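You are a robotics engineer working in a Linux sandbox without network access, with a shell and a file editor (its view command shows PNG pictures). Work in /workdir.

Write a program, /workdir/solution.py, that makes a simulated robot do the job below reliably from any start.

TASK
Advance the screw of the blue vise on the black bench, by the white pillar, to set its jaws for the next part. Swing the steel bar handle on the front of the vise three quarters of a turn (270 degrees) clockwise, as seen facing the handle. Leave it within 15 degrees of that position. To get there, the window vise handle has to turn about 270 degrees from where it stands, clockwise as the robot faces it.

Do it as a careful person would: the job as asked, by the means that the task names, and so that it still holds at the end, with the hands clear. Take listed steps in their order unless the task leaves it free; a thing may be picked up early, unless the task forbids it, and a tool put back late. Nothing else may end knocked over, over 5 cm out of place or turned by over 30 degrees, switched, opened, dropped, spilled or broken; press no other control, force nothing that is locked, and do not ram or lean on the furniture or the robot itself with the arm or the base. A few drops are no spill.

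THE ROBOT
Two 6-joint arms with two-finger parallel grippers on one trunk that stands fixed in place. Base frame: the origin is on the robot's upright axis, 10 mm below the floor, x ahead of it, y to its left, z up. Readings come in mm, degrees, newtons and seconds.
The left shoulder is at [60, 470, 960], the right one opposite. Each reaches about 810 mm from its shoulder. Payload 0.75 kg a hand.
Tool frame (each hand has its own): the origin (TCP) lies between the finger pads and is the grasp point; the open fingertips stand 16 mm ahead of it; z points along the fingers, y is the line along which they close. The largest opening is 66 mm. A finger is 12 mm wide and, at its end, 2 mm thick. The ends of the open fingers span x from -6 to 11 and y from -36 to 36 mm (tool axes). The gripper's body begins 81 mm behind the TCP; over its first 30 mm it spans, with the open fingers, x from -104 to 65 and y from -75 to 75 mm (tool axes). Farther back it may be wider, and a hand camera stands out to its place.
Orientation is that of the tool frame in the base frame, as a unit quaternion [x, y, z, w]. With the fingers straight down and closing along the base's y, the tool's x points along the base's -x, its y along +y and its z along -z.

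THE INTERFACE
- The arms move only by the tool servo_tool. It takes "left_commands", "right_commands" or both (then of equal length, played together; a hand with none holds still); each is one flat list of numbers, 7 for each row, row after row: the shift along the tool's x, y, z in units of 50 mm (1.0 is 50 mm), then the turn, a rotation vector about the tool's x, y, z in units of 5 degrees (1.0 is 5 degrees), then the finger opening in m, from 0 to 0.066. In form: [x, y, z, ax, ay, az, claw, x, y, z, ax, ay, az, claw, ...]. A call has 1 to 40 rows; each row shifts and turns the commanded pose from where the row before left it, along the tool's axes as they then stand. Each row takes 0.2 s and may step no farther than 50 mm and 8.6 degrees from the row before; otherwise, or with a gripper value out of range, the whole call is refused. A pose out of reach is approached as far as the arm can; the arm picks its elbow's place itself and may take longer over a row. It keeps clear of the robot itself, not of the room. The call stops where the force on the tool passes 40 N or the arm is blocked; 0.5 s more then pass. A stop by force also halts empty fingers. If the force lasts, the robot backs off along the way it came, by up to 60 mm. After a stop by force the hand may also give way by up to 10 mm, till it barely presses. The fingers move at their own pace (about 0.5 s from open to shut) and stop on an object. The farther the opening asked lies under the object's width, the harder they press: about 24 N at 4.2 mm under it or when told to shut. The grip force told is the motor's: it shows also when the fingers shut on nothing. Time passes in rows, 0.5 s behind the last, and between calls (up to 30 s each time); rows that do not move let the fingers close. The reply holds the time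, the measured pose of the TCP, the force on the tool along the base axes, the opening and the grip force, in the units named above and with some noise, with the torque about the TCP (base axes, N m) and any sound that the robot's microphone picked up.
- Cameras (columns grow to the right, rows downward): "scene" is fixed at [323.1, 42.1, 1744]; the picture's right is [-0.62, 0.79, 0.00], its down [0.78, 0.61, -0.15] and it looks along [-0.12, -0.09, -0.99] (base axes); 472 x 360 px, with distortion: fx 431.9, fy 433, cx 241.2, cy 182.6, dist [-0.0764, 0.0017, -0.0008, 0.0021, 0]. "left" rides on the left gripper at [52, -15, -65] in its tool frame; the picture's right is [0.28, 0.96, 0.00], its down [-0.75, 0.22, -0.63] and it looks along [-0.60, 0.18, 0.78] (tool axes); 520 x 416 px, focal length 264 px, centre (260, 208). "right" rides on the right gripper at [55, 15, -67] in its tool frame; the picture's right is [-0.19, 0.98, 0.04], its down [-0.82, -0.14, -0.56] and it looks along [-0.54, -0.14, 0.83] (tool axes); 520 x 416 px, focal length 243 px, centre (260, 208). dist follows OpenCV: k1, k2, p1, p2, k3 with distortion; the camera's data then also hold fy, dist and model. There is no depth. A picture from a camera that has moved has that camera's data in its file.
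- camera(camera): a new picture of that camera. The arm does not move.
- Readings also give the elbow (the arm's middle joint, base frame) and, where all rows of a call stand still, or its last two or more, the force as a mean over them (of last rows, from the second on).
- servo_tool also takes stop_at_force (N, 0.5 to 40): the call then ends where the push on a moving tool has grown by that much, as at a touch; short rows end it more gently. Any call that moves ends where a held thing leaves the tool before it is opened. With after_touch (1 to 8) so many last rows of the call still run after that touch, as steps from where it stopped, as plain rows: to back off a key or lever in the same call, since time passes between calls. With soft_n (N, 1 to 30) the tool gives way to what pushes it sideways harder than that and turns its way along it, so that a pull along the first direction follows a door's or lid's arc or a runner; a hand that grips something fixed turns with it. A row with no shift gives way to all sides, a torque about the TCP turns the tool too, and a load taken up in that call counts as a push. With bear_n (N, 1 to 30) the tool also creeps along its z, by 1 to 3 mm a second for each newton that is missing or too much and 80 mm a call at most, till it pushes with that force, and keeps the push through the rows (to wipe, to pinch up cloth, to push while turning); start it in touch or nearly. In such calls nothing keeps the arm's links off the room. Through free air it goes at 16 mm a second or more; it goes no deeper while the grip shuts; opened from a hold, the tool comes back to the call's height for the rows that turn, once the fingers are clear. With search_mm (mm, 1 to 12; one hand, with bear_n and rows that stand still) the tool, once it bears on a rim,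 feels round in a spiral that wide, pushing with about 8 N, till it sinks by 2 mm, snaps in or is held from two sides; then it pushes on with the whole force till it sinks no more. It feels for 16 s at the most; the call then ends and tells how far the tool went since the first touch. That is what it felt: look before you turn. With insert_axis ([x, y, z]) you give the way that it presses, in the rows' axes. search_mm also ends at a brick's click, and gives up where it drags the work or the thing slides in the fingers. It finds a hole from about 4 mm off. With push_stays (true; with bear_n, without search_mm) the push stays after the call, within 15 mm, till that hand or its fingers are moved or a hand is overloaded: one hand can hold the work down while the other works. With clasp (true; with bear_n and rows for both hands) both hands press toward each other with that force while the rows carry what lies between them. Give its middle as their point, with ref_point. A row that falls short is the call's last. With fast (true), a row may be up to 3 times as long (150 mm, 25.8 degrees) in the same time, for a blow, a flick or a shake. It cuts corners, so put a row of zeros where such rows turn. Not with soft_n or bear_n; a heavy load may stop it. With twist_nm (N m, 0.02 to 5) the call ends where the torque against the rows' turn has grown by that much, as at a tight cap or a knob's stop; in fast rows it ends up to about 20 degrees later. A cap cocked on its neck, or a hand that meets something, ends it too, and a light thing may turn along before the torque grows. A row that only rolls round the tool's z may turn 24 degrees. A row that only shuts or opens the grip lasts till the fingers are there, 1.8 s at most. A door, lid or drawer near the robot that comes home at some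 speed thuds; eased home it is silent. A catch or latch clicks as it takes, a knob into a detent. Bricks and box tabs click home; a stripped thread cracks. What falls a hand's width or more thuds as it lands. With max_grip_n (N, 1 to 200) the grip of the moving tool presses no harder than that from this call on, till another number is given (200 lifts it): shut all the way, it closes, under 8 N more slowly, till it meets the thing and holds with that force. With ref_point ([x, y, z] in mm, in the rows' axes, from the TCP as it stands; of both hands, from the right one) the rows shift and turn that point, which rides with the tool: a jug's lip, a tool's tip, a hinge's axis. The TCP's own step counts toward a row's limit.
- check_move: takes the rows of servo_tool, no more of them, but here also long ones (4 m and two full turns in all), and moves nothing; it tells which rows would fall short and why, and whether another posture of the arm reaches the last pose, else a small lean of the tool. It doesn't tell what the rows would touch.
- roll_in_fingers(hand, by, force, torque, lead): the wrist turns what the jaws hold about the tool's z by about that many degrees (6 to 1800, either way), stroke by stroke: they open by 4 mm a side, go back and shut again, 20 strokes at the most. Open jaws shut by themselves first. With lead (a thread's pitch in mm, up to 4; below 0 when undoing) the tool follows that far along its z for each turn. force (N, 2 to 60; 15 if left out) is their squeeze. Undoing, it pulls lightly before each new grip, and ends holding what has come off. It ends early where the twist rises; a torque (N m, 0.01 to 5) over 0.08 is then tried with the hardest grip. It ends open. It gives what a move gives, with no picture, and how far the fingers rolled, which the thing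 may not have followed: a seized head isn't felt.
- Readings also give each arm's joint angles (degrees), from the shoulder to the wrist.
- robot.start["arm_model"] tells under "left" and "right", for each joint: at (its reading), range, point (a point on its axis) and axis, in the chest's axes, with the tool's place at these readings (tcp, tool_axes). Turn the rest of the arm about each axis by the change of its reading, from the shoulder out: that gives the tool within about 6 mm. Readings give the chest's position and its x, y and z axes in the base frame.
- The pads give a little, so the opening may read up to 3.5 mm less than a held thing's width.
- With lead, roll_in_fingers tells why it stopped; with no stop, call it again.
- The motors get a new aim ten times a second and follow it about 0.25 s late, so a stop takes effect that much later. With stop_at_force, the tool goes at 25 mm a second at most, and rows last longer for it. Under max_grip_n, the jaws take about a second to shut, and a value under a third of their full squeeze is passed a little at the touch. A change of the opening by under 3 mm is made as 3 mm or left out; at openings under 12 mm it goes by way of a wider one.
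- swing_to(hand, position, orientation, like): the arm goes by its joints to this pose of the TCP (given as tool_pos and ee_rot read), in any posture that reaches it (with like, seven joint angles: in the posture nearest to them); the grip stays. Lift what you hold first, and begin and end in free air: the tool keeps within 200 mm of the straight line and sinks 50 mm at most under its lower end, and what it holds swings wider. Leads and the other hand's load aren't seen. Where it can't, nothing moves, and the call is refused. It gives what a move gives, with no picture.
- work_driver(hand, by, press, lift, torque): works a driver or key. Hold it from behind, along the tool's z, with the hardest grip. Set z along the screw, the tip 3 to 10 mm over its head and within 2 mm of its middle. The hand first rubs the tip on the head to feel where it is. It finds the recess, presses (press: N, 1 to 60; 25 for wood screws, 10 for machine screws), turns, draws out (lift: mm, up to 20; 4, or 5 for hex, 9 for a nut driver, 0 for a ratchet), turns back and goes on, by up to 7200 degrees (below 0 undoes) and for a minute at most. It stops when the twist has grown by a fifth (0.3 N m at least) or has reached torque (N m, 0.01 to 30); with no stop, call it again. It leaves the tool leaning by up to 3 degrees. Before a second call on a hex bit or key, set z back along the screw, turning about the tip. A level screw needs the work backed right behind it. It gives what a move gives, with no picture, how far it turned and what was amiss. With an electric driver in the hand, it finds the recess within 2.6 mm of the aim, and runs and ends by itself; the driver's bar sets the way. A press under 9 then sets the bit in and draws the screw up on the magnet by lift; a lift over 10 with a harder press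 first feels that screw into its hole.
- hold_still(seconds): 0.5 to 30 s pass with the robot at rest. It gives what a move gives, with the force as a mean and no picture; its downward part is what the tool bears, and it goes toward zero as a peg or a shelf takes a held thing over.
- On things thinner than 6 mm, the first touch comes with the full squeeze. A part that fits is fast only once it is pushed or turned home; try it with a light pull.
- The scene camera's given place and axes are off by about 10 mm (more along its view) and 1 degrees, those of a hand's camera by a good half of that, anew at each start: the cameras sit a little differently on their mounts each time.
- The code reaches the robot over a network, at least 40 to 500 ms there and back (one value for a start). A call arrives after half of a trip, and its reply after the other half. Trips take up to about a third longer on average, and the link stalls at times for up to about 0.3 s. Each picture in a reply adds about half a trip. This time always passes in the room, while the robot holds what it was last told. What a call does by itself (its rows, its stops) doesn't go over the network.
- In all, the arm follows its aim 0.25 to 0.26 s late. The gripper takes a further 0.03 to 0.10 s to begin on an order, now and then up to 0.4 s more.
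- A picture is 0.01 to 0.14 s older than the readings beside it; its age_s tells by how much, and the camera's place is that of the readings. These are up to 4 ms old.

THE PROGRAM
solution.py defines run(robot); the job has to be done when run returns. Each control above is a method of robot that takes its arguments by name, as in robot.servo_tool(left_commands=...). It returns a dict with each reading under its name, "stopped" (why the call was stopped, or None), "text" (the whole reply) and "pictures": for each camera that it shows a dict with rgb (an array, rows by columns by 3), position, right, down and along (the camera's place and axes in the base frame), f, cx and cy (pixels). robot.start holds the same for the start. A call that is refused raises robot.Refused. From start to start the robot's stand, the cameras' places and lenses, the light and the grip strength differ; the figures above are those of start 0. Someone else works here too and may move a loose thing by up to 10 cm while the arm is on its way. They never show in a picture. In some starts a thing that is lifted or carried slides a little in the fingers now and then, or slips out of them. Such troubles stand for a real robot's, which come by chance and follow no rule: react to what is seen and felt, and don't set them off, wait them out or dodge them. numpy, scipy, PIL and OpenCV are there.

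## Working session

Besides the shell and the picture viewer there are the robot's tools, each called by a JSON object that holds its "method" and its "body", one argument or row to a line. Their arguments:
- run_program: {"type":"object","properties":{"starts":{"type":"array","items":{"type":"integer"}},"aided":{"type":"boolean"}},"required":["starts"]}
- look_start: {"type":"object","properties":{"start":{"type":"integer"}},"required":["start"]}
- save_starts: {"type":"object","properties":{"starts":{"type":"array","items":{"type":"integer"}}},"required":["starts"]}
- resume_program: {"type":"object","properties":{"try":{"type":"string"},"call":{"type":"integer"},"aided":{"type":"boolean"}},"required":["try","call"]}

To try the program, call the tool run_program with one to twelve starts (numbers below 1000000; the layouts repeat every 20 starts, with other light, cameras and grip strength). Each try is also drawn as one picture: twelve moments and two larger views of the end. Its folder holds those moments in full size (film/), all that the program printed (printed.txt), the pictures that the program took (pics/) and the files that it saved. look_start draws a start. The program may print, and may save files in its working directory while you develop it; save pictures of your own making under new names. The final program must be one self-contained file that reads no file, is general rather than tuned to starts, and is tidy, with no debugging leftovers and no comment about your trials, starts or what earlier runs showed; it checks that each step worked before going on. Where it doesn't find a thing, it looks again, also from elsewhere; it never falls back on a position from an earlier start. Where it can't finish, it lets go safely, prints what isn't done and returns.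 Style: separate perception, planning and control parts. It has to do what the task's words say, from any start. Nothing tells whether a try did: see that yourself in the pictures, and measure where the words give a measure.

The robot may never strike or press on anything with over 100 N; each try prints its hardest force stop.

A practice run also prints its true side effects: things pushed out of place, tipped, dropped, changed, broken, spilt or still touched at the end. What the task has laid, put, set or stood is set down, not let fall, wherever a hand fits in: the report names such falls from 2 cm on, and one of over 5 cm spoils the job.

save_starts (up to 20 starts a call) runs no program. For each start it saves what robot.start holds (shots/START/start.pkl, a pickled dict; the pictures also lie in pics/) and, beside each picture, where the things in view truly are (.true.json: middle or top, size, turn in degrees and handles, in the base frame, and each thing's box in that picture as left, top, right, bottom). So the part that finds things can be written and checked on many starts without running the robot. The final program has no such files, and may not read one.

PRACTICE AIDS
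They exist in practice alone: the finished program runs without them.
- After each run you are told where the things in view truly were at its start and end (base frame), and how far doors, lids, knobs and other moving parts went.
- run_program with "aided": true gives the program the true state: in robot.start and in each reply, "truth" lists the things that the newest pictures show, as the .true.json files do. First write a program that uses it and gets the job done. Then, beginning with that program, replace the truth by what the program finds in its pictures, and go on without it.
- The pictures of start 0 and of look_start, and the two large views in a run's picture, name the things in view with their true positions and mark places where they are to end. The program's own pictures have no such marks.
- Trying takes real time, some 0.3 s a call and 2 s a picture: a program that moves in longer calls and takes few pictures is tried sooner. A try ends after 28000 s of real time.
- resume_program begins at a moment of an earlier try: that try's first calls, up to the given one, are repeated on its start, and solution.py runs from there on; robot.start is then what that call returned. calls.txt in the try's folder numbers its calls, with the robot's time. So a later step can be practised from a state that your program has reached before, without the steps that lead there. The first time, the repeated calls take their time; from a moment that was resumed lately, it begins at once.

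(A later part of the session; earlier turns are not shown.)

View /workdir/tmp/m_scene.png

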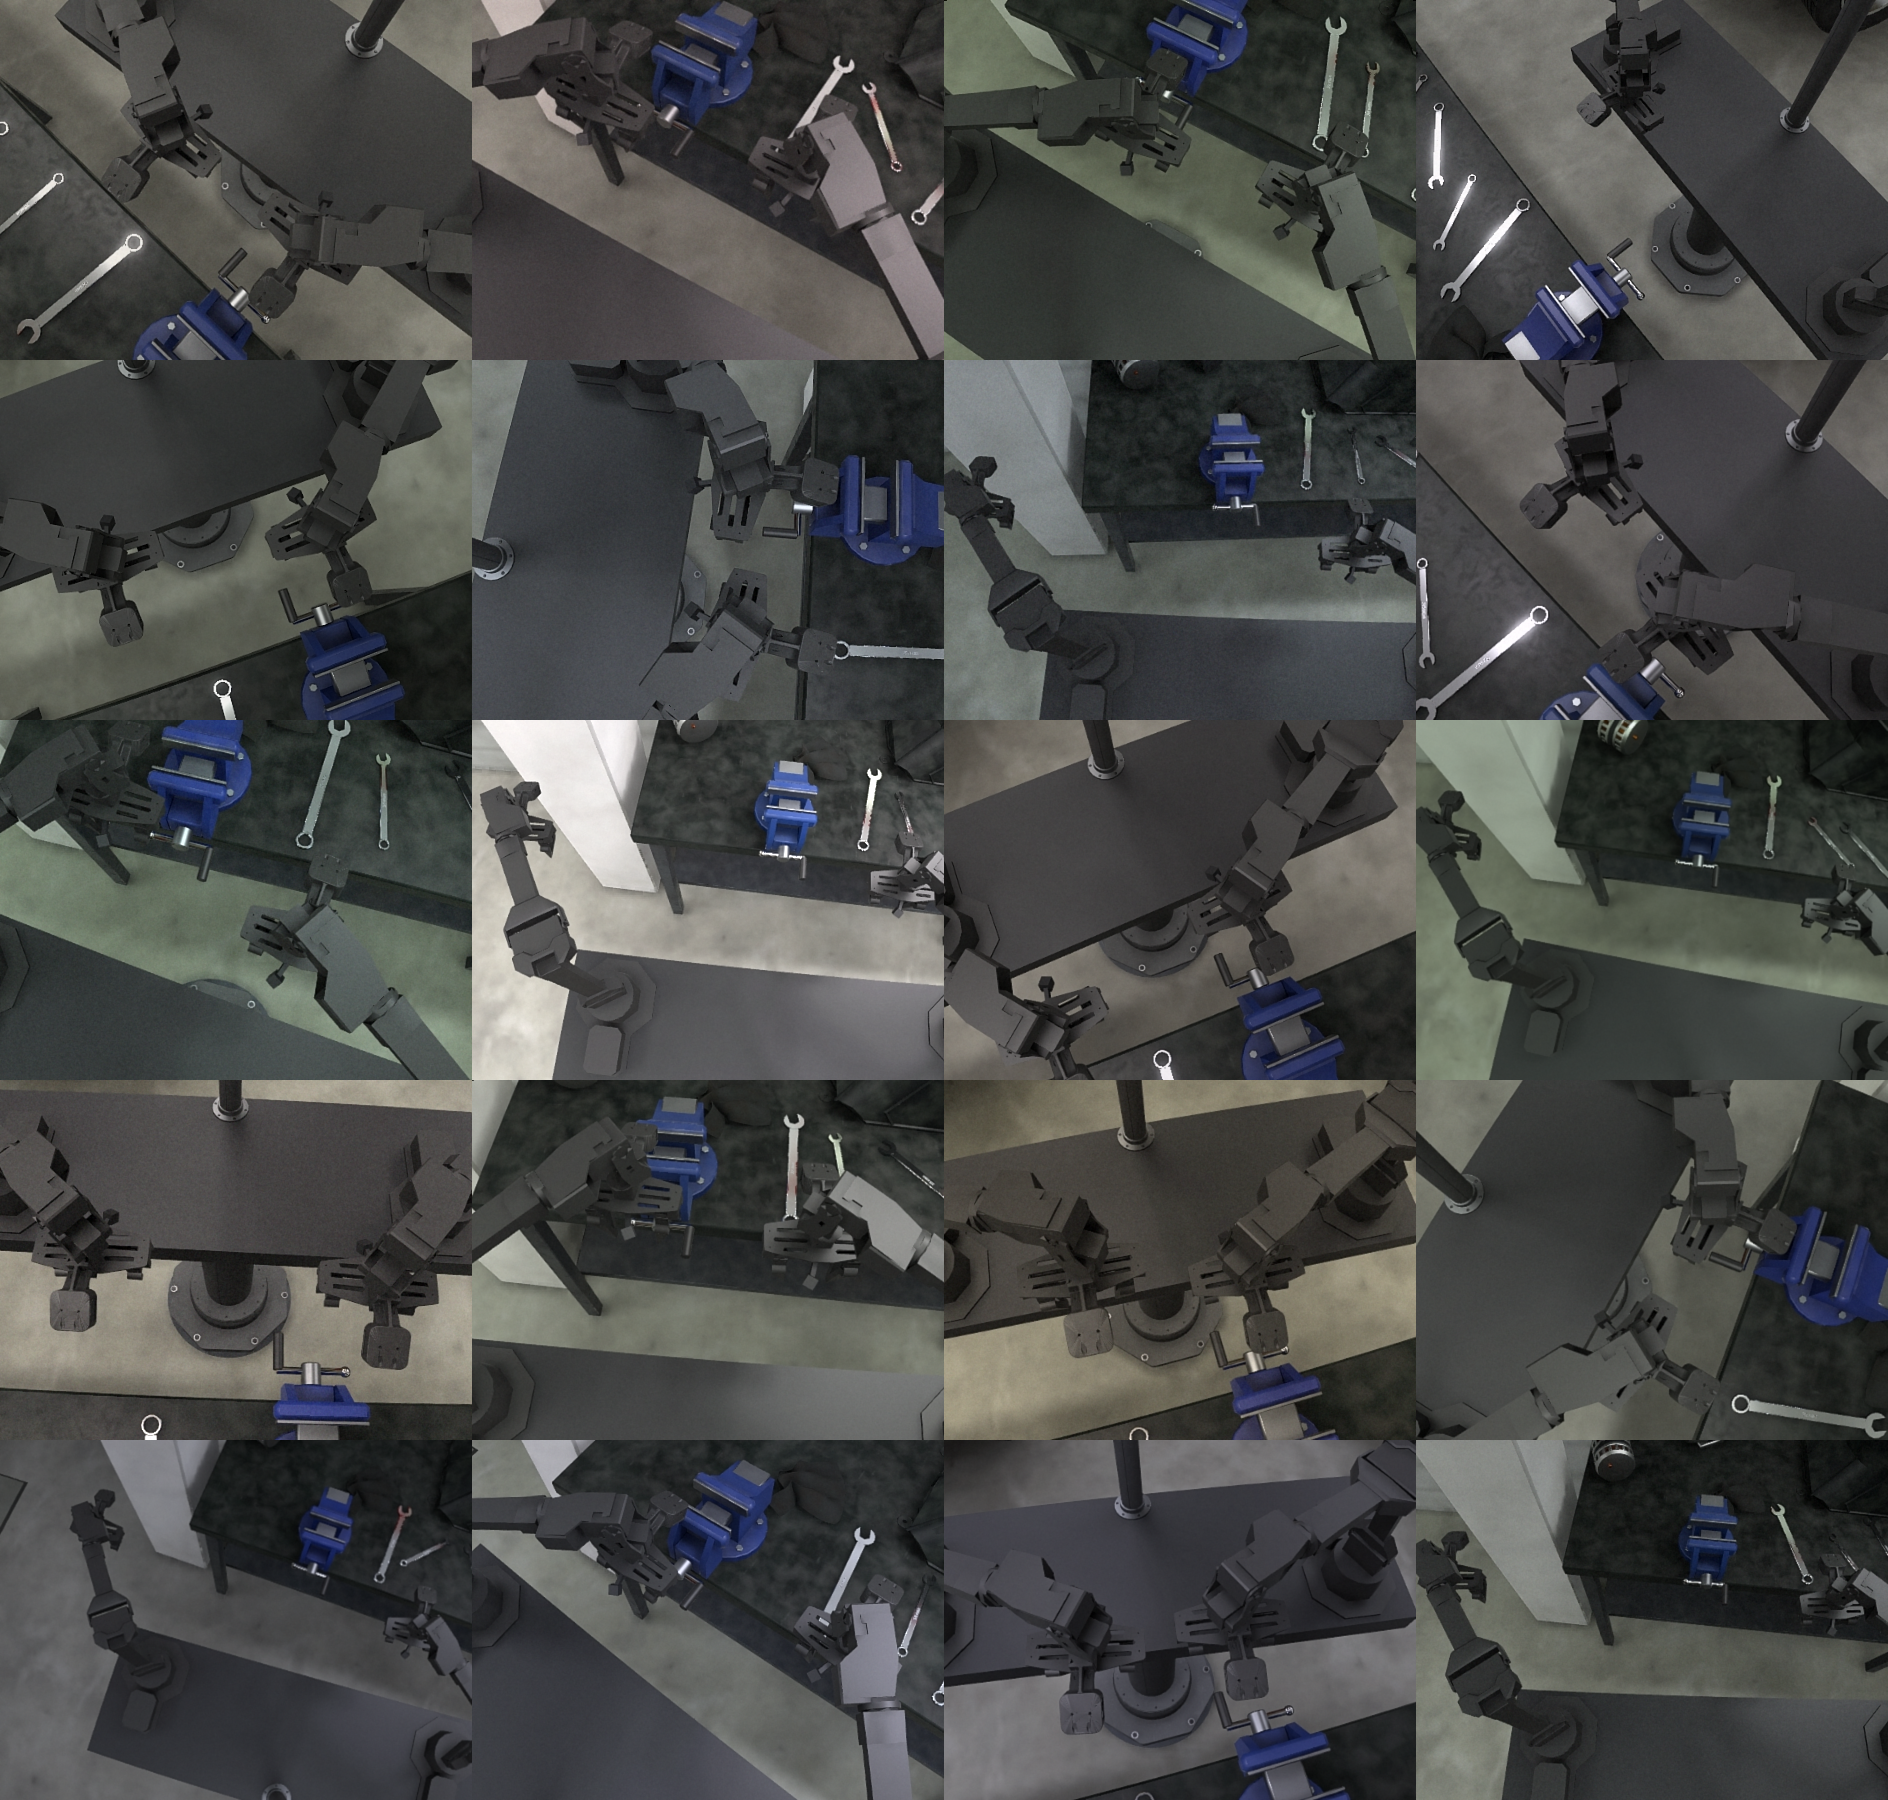

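View /workdir/tmp/m_left.png

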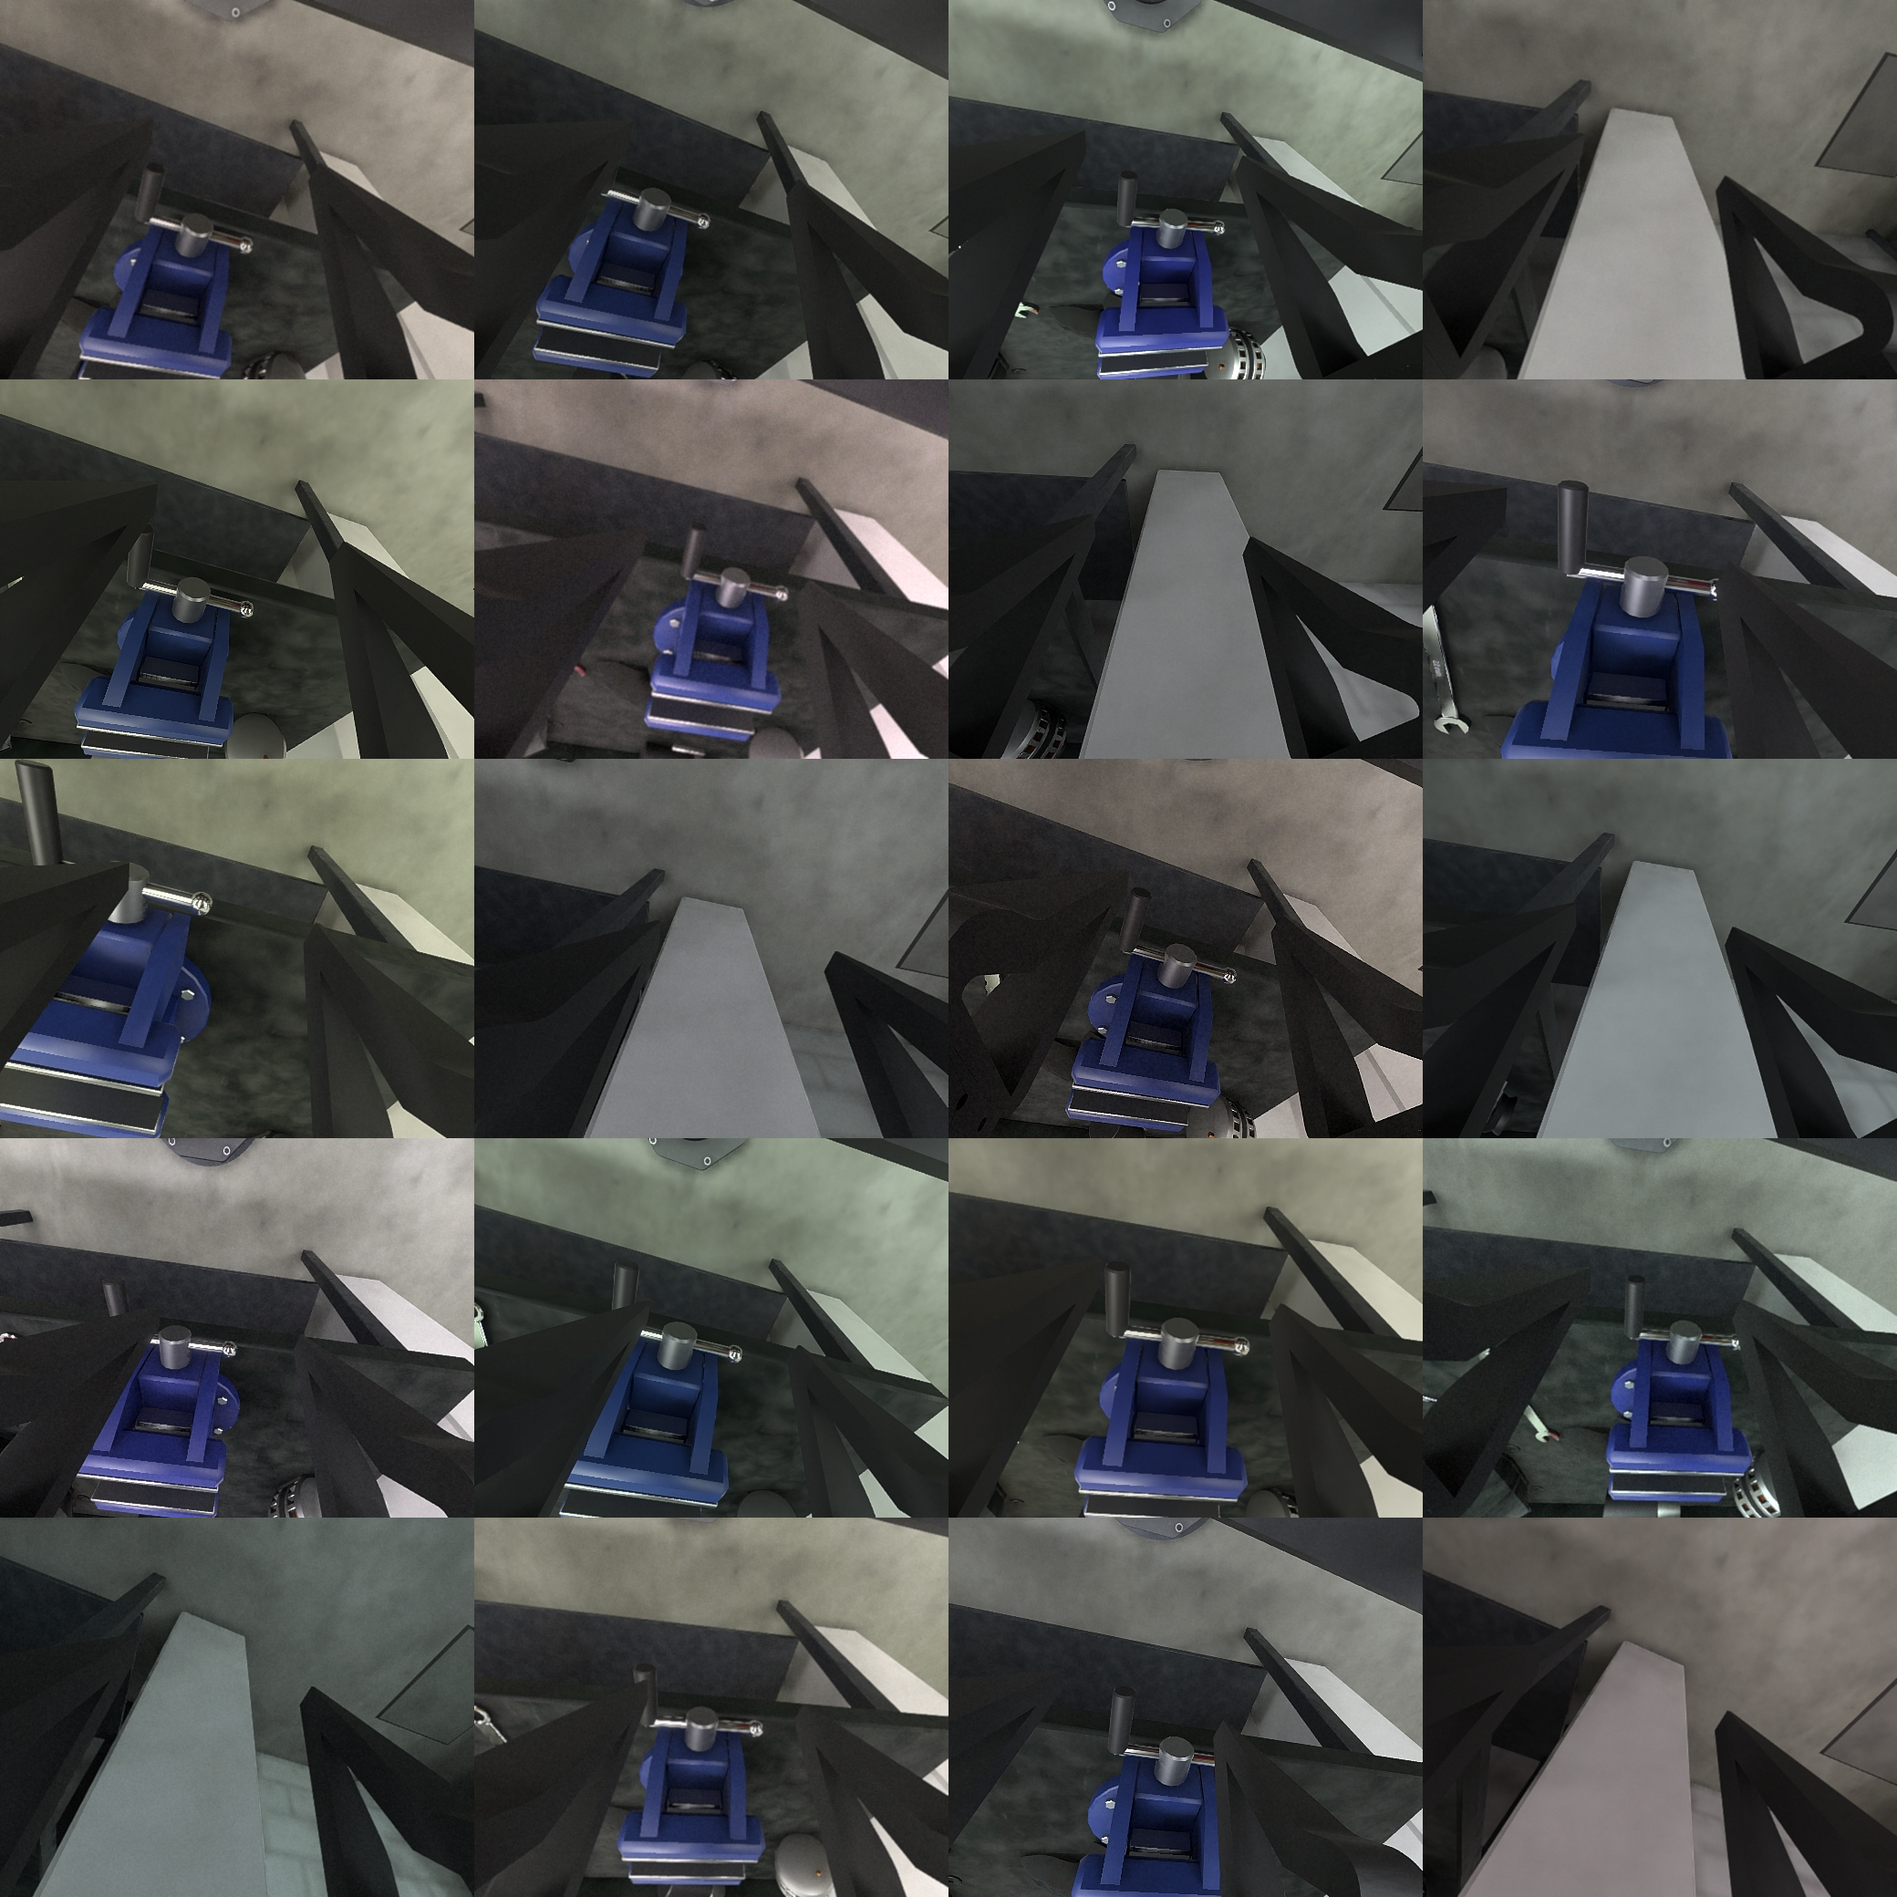

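View /workdir/tmp/m_right.png

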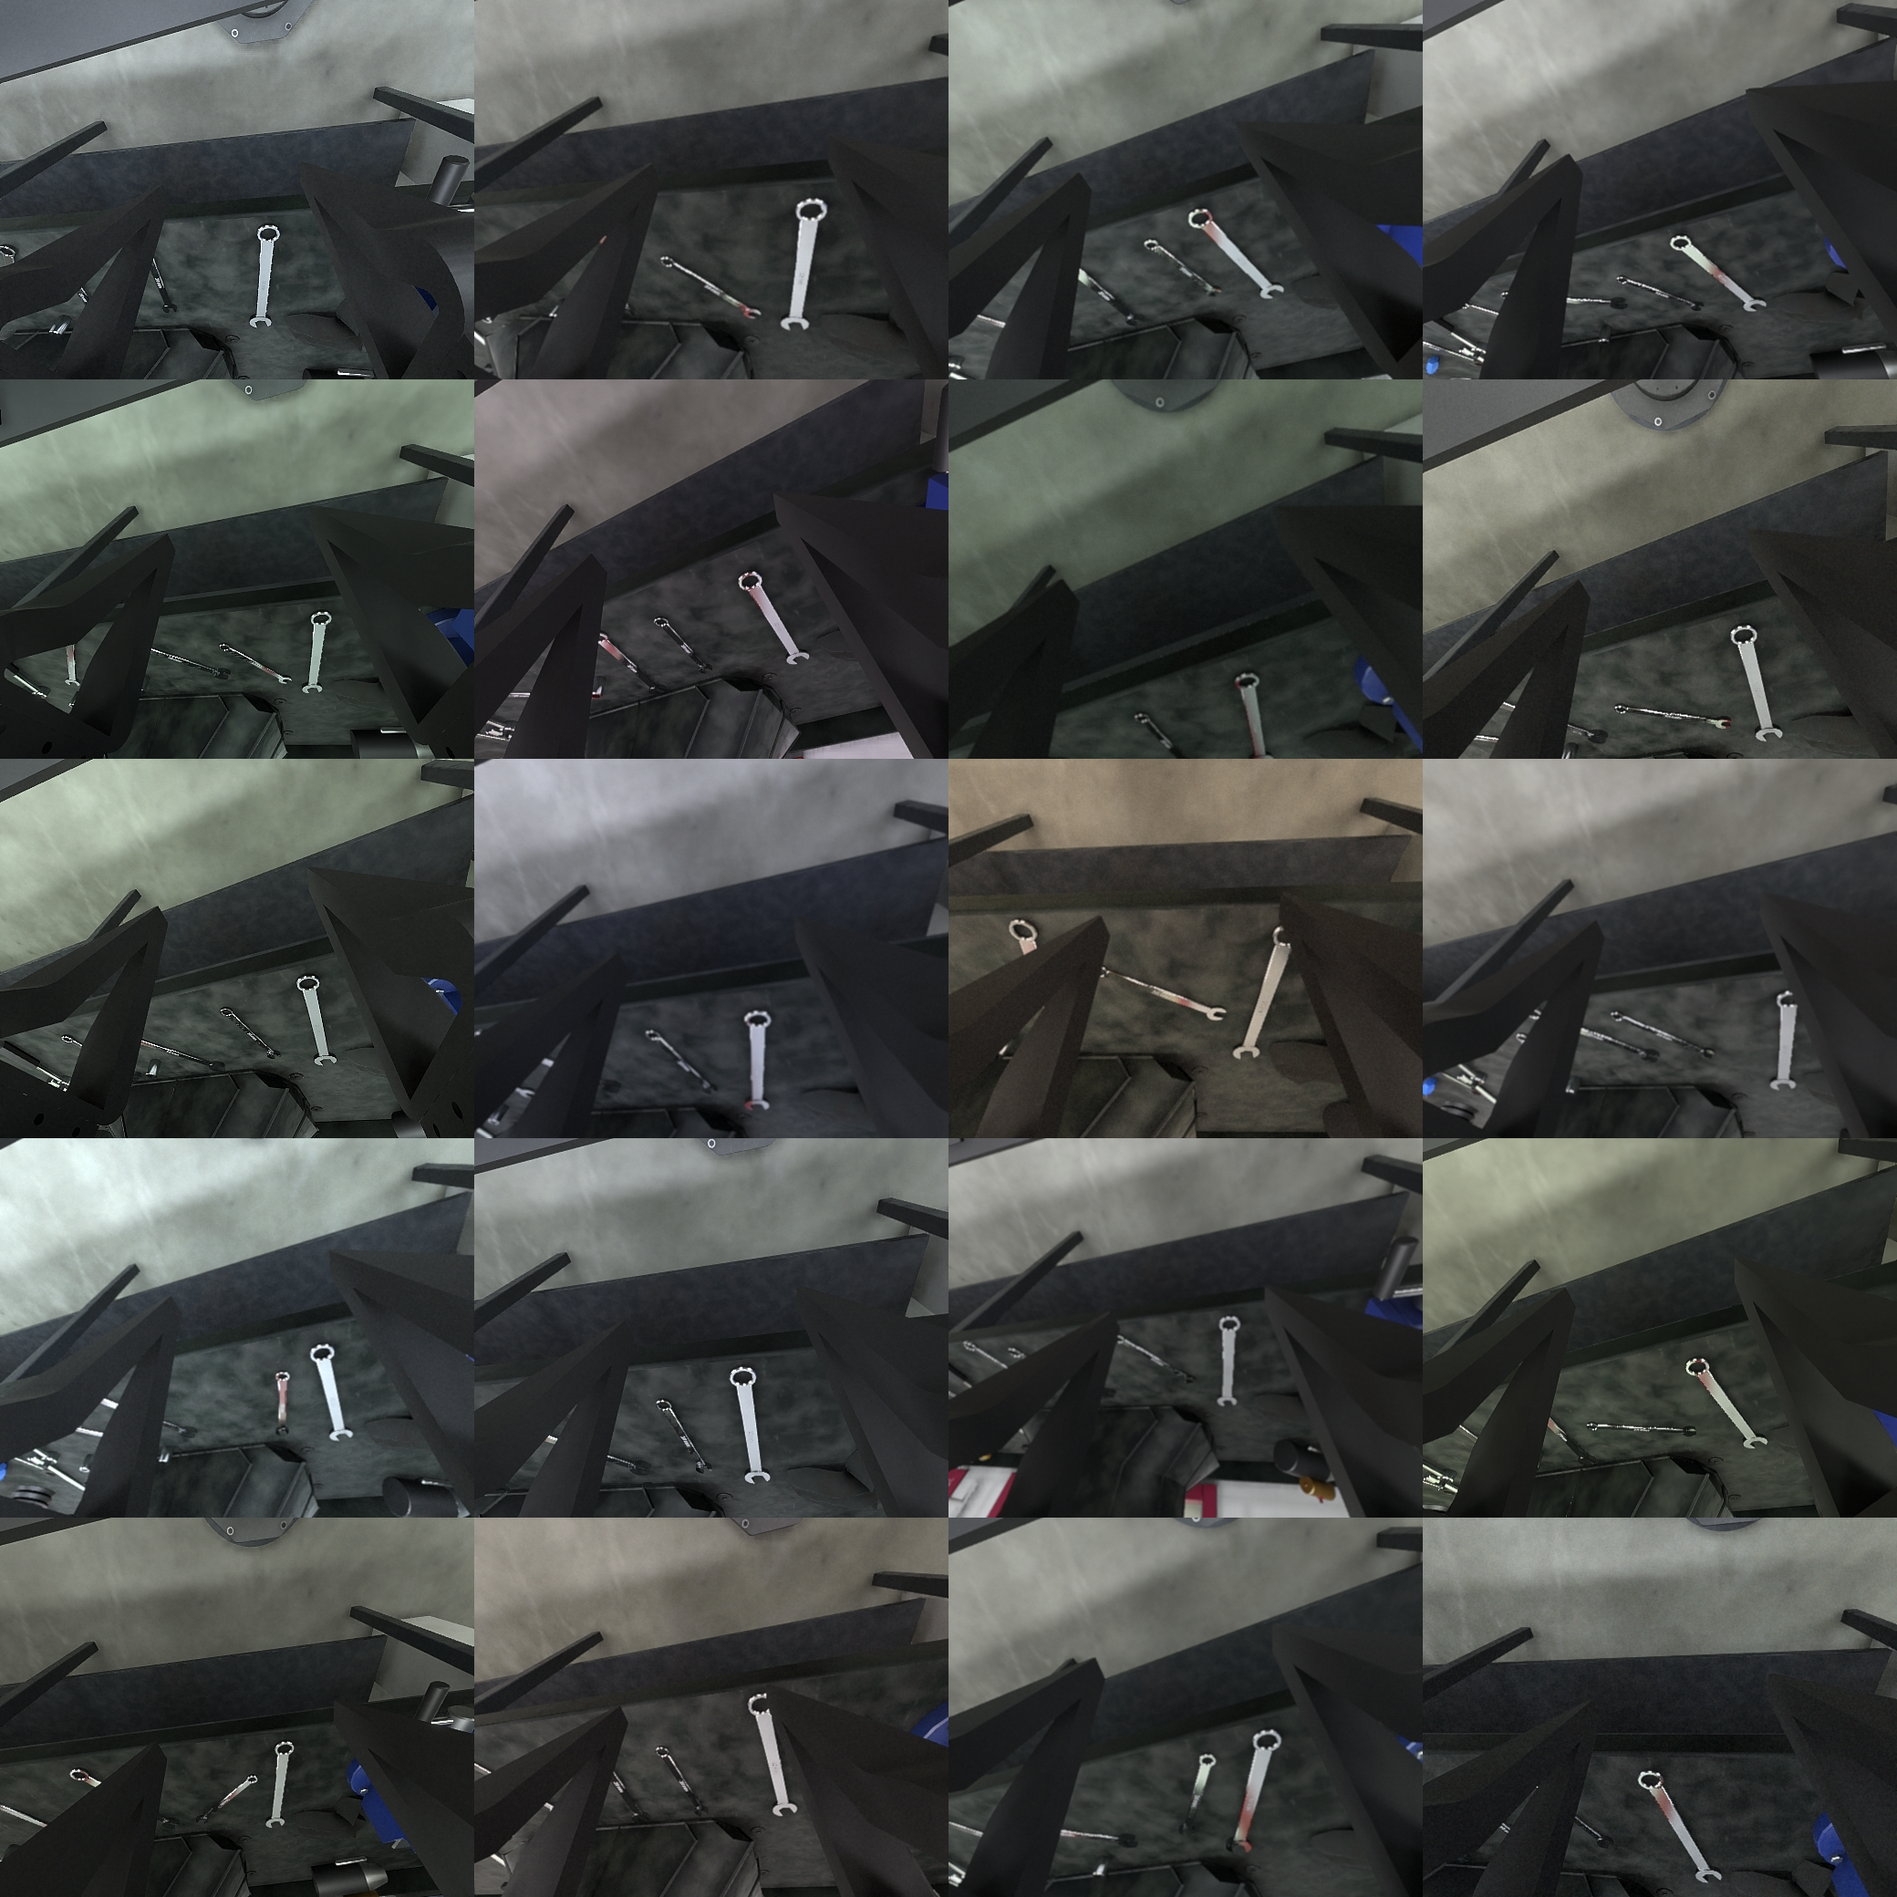

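```bash
cd /workdir; python3 - <<'E'
import pickle,numpy as np
from scipy.spatial.transform import Rotation as R
np.set_printoptions(precision=2,suppress=True,linewidth=200)
for s in range(20):
    d=pickle.load(open(f'shots/{s}/start.pkl','rb'))
    p=d['pictures']['left'];Rt=R.from_quat(d['left_ee_rot']).as_matrix()
    sc=d['pictures']['scene']
    print(s,d['left_tool_pos'],d['left_joint angles'],d['right_tool_pos'],'cam',Rt.T@(p['position']-d['left_tool_pos']),Rt.T@p['along'],p['f'],'dist' in p,'| sc',sc['position'],sc['f'])
E
python3 - <<'E'
from PIL import Image
import pickle
g=lambda s,c: Image.fromarray(pickle.load(open(f'/workdir/shots/{s}/start.pkl','rb'))['pictures'][c]['rgb'])
M=Image.new('RGB',(1500,750))
M.paste(g(7,'left').crop((120,90,370,340)).resize((750,750),Image.BICUBIC),(0,0))
M.paste(g(12,'scene').crop((255,235,380,360)).resize((750,750),Image.BICUBIC),(750,0))
M.save('/workdir/tmp/a.png')
E
```

```text
0 [264.2, 120.4, 1078.9] [59.7, 9.7, 0.0, 73.9, 0.1, 97.2, 59.7] [266.8, -113.0, 1079.1] cam [ 52.62 -14.31 -65.46] [-0.6   0.18  0.78] 263.8 False | sc [ 323.1   42.1 1744. ] 431.9
1 [266.9, 115.1, 1099.4] [59.8, 11.5, 0.0, 67.5, 0.0, 101.6, 59.8] [311.8, -167.6, 1063.4] cam [ 45.29 -17.48 -64.67] [-0.54  0.2   0.82] 285.8 False | sc [  45.2 -152.1 1695.3] 453.9
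2 [278.6, 82.0, 1072.3] [60.6, 18.5, 0.0, 62.6, 0.0, 99.8, 60.5] [308.5, -174.6, 1073.8] cam [ 50.81  -7.08 -65.6 ] [-0.57  0.22  0.79] 231.7 False | sc [ 178.7  -70.4 1755. ] 445.0
3 [342.9, 701.5, 1064.8] [-39.3, 2.6, 0.0, 86.0, 0.0, 93.6, -39.4] [268.1, -110.3, 1122.7] cam [ 54.09  -9.01 -62.21] [-0.57  0.22  0.8 ] 251.3 False | sc [ 552.2  298.4 1909.3] 445.0
4 [313.9, 165.0, 1079.0] [50.2, 8.0, 0.0, 76.3, -0.1, 96.4, 50.1] [261.3, -125.4, 1078.8] cam [ 45.74 -15.77 -61.89] [-0.6   0.12  0.79] 260.6 False | sc [ 369.4    4.1 1755.5] 445.0
5 [263.9, 121.7, 1125.0] [59.7, 11.4, 0.0, 62.7, 0.0, 106.6, 59.6] [280.2, -75.7, 1106.9] cam [ 48.45 -10.48 -61.71] [-0.53  0.11  0.84] 273.4 False | sc [ 240.   -67.4 1741.1] 445.0
6 [340.8, 703.4, 1054.7] [-39.7, 2.4, 0.0, 88.1, 0.0, 91.5, -39.6] [271.0, -103.2, 1067.4] cam [ 48.96  -9.49 -62.45] [-0.63  0.14  0.76] 245.6 False | sc [  19.9  263.2 1882.6] 378.0
7 [321.9, 148.3, 1066.2] [50.9, 11.6, 0.0, 73.8, -0.1, 95.4, 50.8] [282.5, -64.7, 1064.5] cam [ 50.53  -8.41 -65.9 ] [-0.5   0.2   0.84] 289.1 False | sc [ 409.8  194.1 1699.4] 440.6
8 [360.7, 212.6, 1061.4] [40.6, 7.6, 0.0, 80.1, -0.1, 93.0, 40.5] [277.5, -85.5, 1060.8] cam [ 48.83  -6.54 -65.78] [-0.62  0.12  0.78] 287.1 False | sc [ 184.5  -30.2 1701.3] 458.5
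9 [363.0, 673.6, 1061.1] [-33.9, 2.6, 0.0, 86.7, 0.0, 92.9, -33.9] [316.7, -158.1, 1074.2] cam [ 48.12 -17.93 -65.35] [-0.53  0.08  0.85] 262.3 False | sc [   4.3  203.4 1887.1] 384.4
10 [285.3, 56.3, 1067.0] [61.5, 24.7, 0.0, 54.0, 0.0, 102.1, 61.4] [341.2, -241.8, 1068.4] cam [ 45.8  -17.2  -66.54] [-0.61  0.15  0.78] 263.8 False | sc [ 399.9  -91.8 1746.5] 431.9
11 [326.0, 720.0, 1078.5] [-43.2, 2.7, 0.0, 83.3, -0.2, 96.2, -43.1] [313.3, -165.4, 1067.8] cam [ 51.32 -13.03 -63.09] [-0.56  0.13  0.82] 253.6 False | sc [  57.1  218.9 1934.6] 378.5
12 [352.1, 226.1, 1062.6] [39.9, 4.6, 0.0, 83.9, 0.0, 92.3, 39.8] [323.6, -143.4, 1061.4] cam [ 53.91 -10.18 -66.05] [-0.53  0.09  0.85] 236.9 False | sc [ 548.3   53.4 1683.4] 440.6
13 [317.3, 158.3, 1079.8] [50.4, 9.5, 0.0, 74.2, 0.1, 96.9, 50.3] [272.7, -100.0, 1077.6] cam [ 54.3  -17.67 -66.61] [-0.55  0.17  0.82] 250.1 False | sc [   2.9    6.9 1699.9] 453.9
14 [275.6, 91.1, 1072.7] [60.3, 16.3, 0.0, 65.8, 0.1, 98.7, 60.3] [259.3, -129.6, 1125.0] cam [ 49.12 -10.22 -64.84] [-0.62  0.13  0.78] 286.2 False | sc [ 448.9  -44.1 1705.4] 440.6
15 [269.5, 107.9, 1074.4] [59.9, 12.5, 0.0, 70.8, 0.0, 97.5, 59.9] [268.5, -109.6, 1075.0] cam [ 46.7   -9.81 -65.84] [-0.55  0.09  0.83] 243.6 False | sc [ 275.2  -97.2 1742.4] 449.5
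16 [354.6, 683.9, 1049.2] [-35.9, 2.3, 0.0, 89.3, -0.2, 90.5, -35.9] [298.8, -191.1, 1111.8] cam [ 49.9  -13.72 -61.6 ] [-0.6   0.22  0.77] 275.9 False | sc [ -10.2  159.  2250.8] 449.5
17 [273.6, 96.6, 1075.4] [60.2, 15.1, 0.0, 67.0, 0.0, 98.7, 60.1] [346.0, -235.6, 1077.4] cam [ 56.54  -9.58 -67.77] [-0.64  0.1   0.76] 246.2 False | sc [  86.6 -209.6 1742.9] 445.0
18 [269.8, 107.0, 1068.4] [60.0, 12.5, 0.0, 72.1, 0.0, 96.1, 59.9] [279.0, -80.5, 1067.6] cam [ 57.18  -8.16 -65.44] [-0.5   0.2   0.84] 288.1 False | sc [ 501.9   -5.  1686.3] 436.2
19 [355.6, 684.2, 1055.8] [-35.8, 2.5, 0.0, 87.8, -0.2, 91.9, -35.8] [313.7, -164.0, 1069.1] cam [ 50.8  -10.09 -63.62] [-0.51  0.19  0.84] 273.8 False | sc [ -12.1  226.9 1878.1] 365.5
```

View /workdir/tmp/a.png

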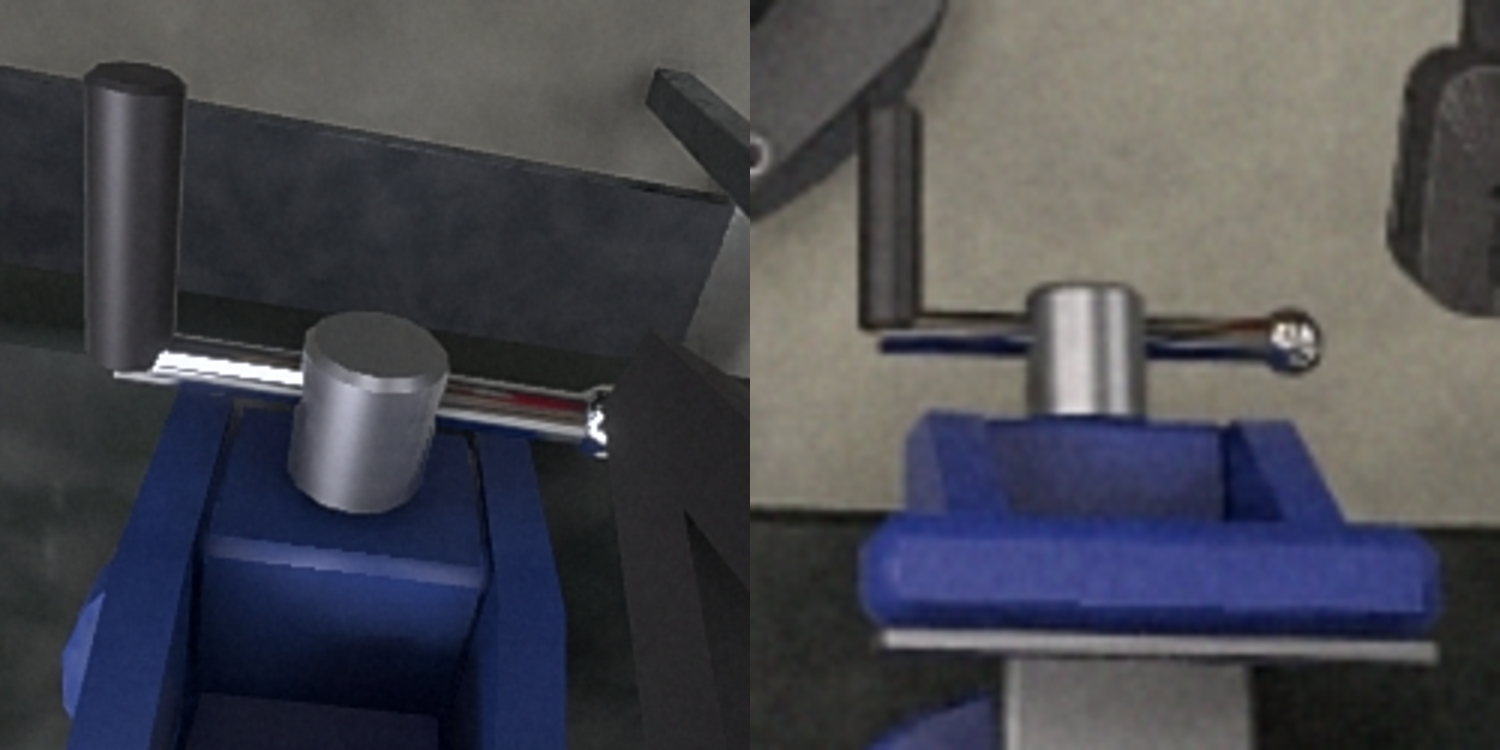

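```bash
cd /workdir; cat > solution.py <<'E'
import numpy as np, pickle
from scipy.spatial.transform import Rotation as Rot
np.set_printoptions(precision=1,suppress=True,linewidth=200)

class Arm:
    def __init__(s,robot,side='left'):
        s.robot=robot;s.side=side;s.r=robot.start
        s.p,s.R=s.pose();s.claw=0.066
    def pose(s):
        return np.array(s.r[s.side+'_tool_pos']),Rot.from_quat(s.r[s.side+'_ee_rot'])
    def rows(s,poses):
        rows=[];p,R=s.p,s.R
        for q,Q in poses:
            rows+=list(R.inv().apply(q-p)/50)+list((R.inv()*Q).as_rotvec(degrees=True)/5)+[s.claw]
            p,R=q,Q
        return [float(x) for x in rows]
    def play(s,poses,tag='',**kw):
        s.r=s.robot.servo_tool(**{s.side+'_commands':s.rows(poses)},**kw)
        s.p,s.R=poses[-1]
        p,R=s.pose();r=s.r
        h=[t for t in r.get('truth',[]) if 'handle' in t['name']]
        print(tag,'t',r['clock'],'cmd',s.p,'err',p-s.p,(R*s.R.inv()).as_rotvec(degrees=True),'F',r[s.side+'_wrist_force'],'M',r[s.side+'_moment'],'w',r[s.side+'_width'],r[s.side+'_gripper_force'],r['stopped'],list(r['pictures']),(h[0]['now'],h[0]['handles']) if h else None)
    def go(s,q,Q,step=25,turn=6,tag='',**kw):
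        q=np.array(q,float)
        dv=(Q*s.R.inv()).as_rotvec(degrees=True)
        n=int(max(1,np.ceil(np.linalg.norm(q-s.p)/step),np.ceil(np.linalg.norm(dv)/turn)))
        s.play([(s.p+(q-s.p)*k/n,Rot.from_rotvec(dv*k/n,degrees=True)*s.R) for k in range(1,n+1)],tag,**kw)
    def grip(s,w,**kw):
        s.claw=w;s.play([(s.p,s.R)]*3,'grip',**kw)

def att(yaw,tilt,roll=0):
    return Rot.from_euler('z',yaw,degrees=True)*Rot.from_euler('x',roll,degrees=True)*Rot.from_euler('y',180-tilt,degrees=True)

def run(robot):
    print(robot.start['truth'])
    T=robot.start['truth']
    h=[t for t in T if 'handle' in t['name']][0]
    piv=np.array(h['pivot']);yaw=np.degrees(np.arctan2(h['axis'][1],h['axis'][0]))
    V=Rot.from_euler('z',yaw,degrees=True)
    a=Arm(robot)
    W=lambda v: piv+V.apply(v)
    crank=lambda th,x=-42: W([x,-52.7*np.cos(np.radians(th)),-52.7*np.sin(np.radians(th))])
    a.go(W([-130,0,100]),att(yaw,20),tag='view')
    print(a.r['text'])
    robot.camera(camera='left')
    a.go(a.p,a.R,tag='still');a.go(a.p,a.R,tag='still')
    a.go(W([-110,0,50]),att(yaw,25),tag='view2');robot.camera(camera='left')
    a.go(W([-110,0,10]),att(yaw,45),tag='view3');robot.camera(camera='left');robot.camera(camera='scene')
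    Q=att(yaw,45);z=Q.apply([0,0,1])
    a.go(crank(0)-60*z,Q,tag='pre');robot.camera(camera='left')
    a.go(crank(0)+3*z,Q,step=10,tag='in');robot.camera(camera='left')
    a.grip(0.0);robot.camera(camera='left')
    for th in range(0,270,30):
        a.play([(crank(th+k)+3*z,Q) for k in range(5,31,5)],tag=f'turn{th+30}')
        r=robot.camera(camera='left')
        print([(t['now'],t['handles'],t['pivot']) for t in r['truth'] if 'handle' in t['name']])
        if a.r['stopped']: break
    a.grip(0.05)
    a.go(a.p-70*z,Q,step=10,tag='out');robot.camera(camera='left')
E
```

```text
(no output)
```

{"method": "run_program", "body": {
  "starts": [0],
  "aided": true
}}

```text
start 0: the program ran to its end; ended at 37 s after 36 calls; force stops 0; side effects: none; picture: runs/003_start0/film.png
truly, at the start (base frame, mm): window vise handle middle [390.0, 100.0, 975.0], turned to 0.0 degrees (shut 0.0, open 3600.0); window vise jaw middle [454.0, 108.0, 1004.0], slid to 0.0 (shut 0.0, open 50.0); combination wrench middle [579.0, -134.0, 914.0], turned -12.0 degrees; combination wrench middle [537.0, -321.0, 913.0], turned -10.0 degrees
truly, at the end (base frame, mm): window vise handle middle [395.0, 117.0, 988.0], turned to 257.5 degrees (shut 0.0, open 3600.0); window vise jaw middle [457.0, 108.0, 1004.0], slid to 3.6 (shut 0.0, open 50.0); combination wrench middle [579.0, -134.0, 914.0], turned -12.0 degrees; combination wrench middle [537.0, -321.0, 913.0], turned -10.0 degrees
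truly, parts that move: window vise handle turns from 0 (shut) to 3600 (open) degrees: 0 at the start, 0 to 257.5 on the way, 257.5 at the end; window vise jaw slides from 0 (shut) to 50 (open) mm: 0 at the start, 0 to 3.6 on the way, 3.6 at the end
09, -0.04, -0.22] w 14.8 24.0 None [] (-0.0, [[356.0, 65.0, 975.0]])
turn30 t 15.2 cmd [351.8  72.6 946.5] err [ -3.  -12.2  13. ] [-1.3 -1.  -1.9] F [5.6, -18.5, 7.4] M [0.54, 0.13, 0.41] w 14.5 23.8 None [] (15.1, [[357.0, 67.0, 961.0]])
[(15.1, [[357.0, 67.0, 961.0]], [396.0, 114.0, 975.0])]
turn60 t 17.4 cmd [353.7  91.7 927.2] err [-4.2 -8.9 -2.7] [ 0.4  0.2 -1.7] F [6.1, -15.3, -0.7] M [0.3, 0.1, -0.04] w 13.8 24.0 None [] (58.9, [[360.0, 90.0, 930.0]])
[(59.9, [[360.0, 91.0, 930.0]], [397.0, 114.0, 975.0])]
turn90 t 19.6 cmd [356.3 118.  920.2] err [-3.2 -5.5 -8. ] [ 1.4  0.4 -1.2] F [5.8, -20.0, 0.1] M [0.47, -0.03, 0.37] w 12.8 23.2 None [] (93.6, [[363.0, 120.0, 923.0]])
[(93.9, [[363.0, 121.0, 923.0]], [398.0, 114.0, 975.0])]
turn120 t 21.8 cmd [358.9 144.2 927.2] err [ -2.5  -5.1 -10.2] [ 1.4  0.7 -0.9] F [7.6, -20.9, -3.5] M [0.5, -0.17, 0.21] w 11.8 24.3 None [] (125.1, [[366.0, 147.0, 932.0]])
[(125.2, [[366.0, 147.0, 932.0]], [398.0, 113.0, 975.0])]
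turn150 t 24.0 cmd [360.9 163.4 946.5] err [ -1.9  -5.8 -12.1] [ 1.6  0.9 -1.1] F [11.5, -19.2, -6.6] M [0.08, 0.05, -0.28] w 10.8 24.7 None [] (157.0, [[368.0, 165.0, 954.0]])
[(157.6, [[368.0, 165.0, 955.0]], [398.0, 113.0, 975.0])]
turn180 t 26.2 cmd [361.6 170.4 972.9] err [ -2.1  -7.8 -16.9] [ 2.   0.9 -2.3] F [14.5, -19.2, -12.4] M [0.21, 0.23, -0.22] w 9.8 24.5 None [] (185.3, [[369.0, 168.0, 980.0]])
[(185.4, [[369.0, 168.0, 980.0]], [399.0, 113.0, 975.0])]
turn210 t 28.4 cmd [360.9 163.4 999.2] err [ -2.8  -4.6 -27.4] [ 3.2  2.  -1.7] F [11.0, -15.9, -19.4] M [0.24, 0.04, -0.25] w 9.8 24.0 None [] (205.0, [[369.0, 164.0, 997.0]])
[(205.0, [[369.0, 164.0, 997.0]], [399.0, 113.0, 975.0])]
turn240 t 30.6 cmd [ 358.9  144.2 1018.5] err [ -4.6  -0.3 -23.2] [ 2.2  2.1 -1.1] F [2.9, 5.1, -27.7] M [0.31, -0.07, -0.3] w 10.8 23.8 None [] (232.6, [[368.0, 148.0, 1016.0]])
[(232.8, [[368.0, 148.0, 1016.0]], [399.0, 113.0, 975.0])]
turn270 t 32.8 cmd [ 356.3  118.  1025.6] err [ -3.4   5.4 -16.9] [1.9 1.9 0.1] F [-7.2, 19.3, -19.5] M [0.05, -0.26, -0.35] w 11.0 23.7 None [] (257.4, [[366.0, 128.0, 1025.0]])
[(257.4, [[366.0, 128.0, 1025.0]], [400.0, 113.0, 975.0])]
grip t 34.6 cmd [ 356.3  118.  1025.6] err [-0.4  2.2 -9.9] [0.9 0.7 0.2] F [-1.2, 3.5, -6.9] M [0.12, 0.16, 0.16] w 50.0 0.1 None [] (257.5, [[366.0, 128.0, 1025.0]])
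out t 36.8 cmd [ 307.1  122.9 1075.1] err [  0.5  -0.2 -10.7] [1.1 0.3 0.2] F [1.1, 0.6, -9.3] M [-0.31, -0.11, -0.3] w 50.0 0.0 None [] (257.5, [[366.0, 128.0, 1025.0]])
```

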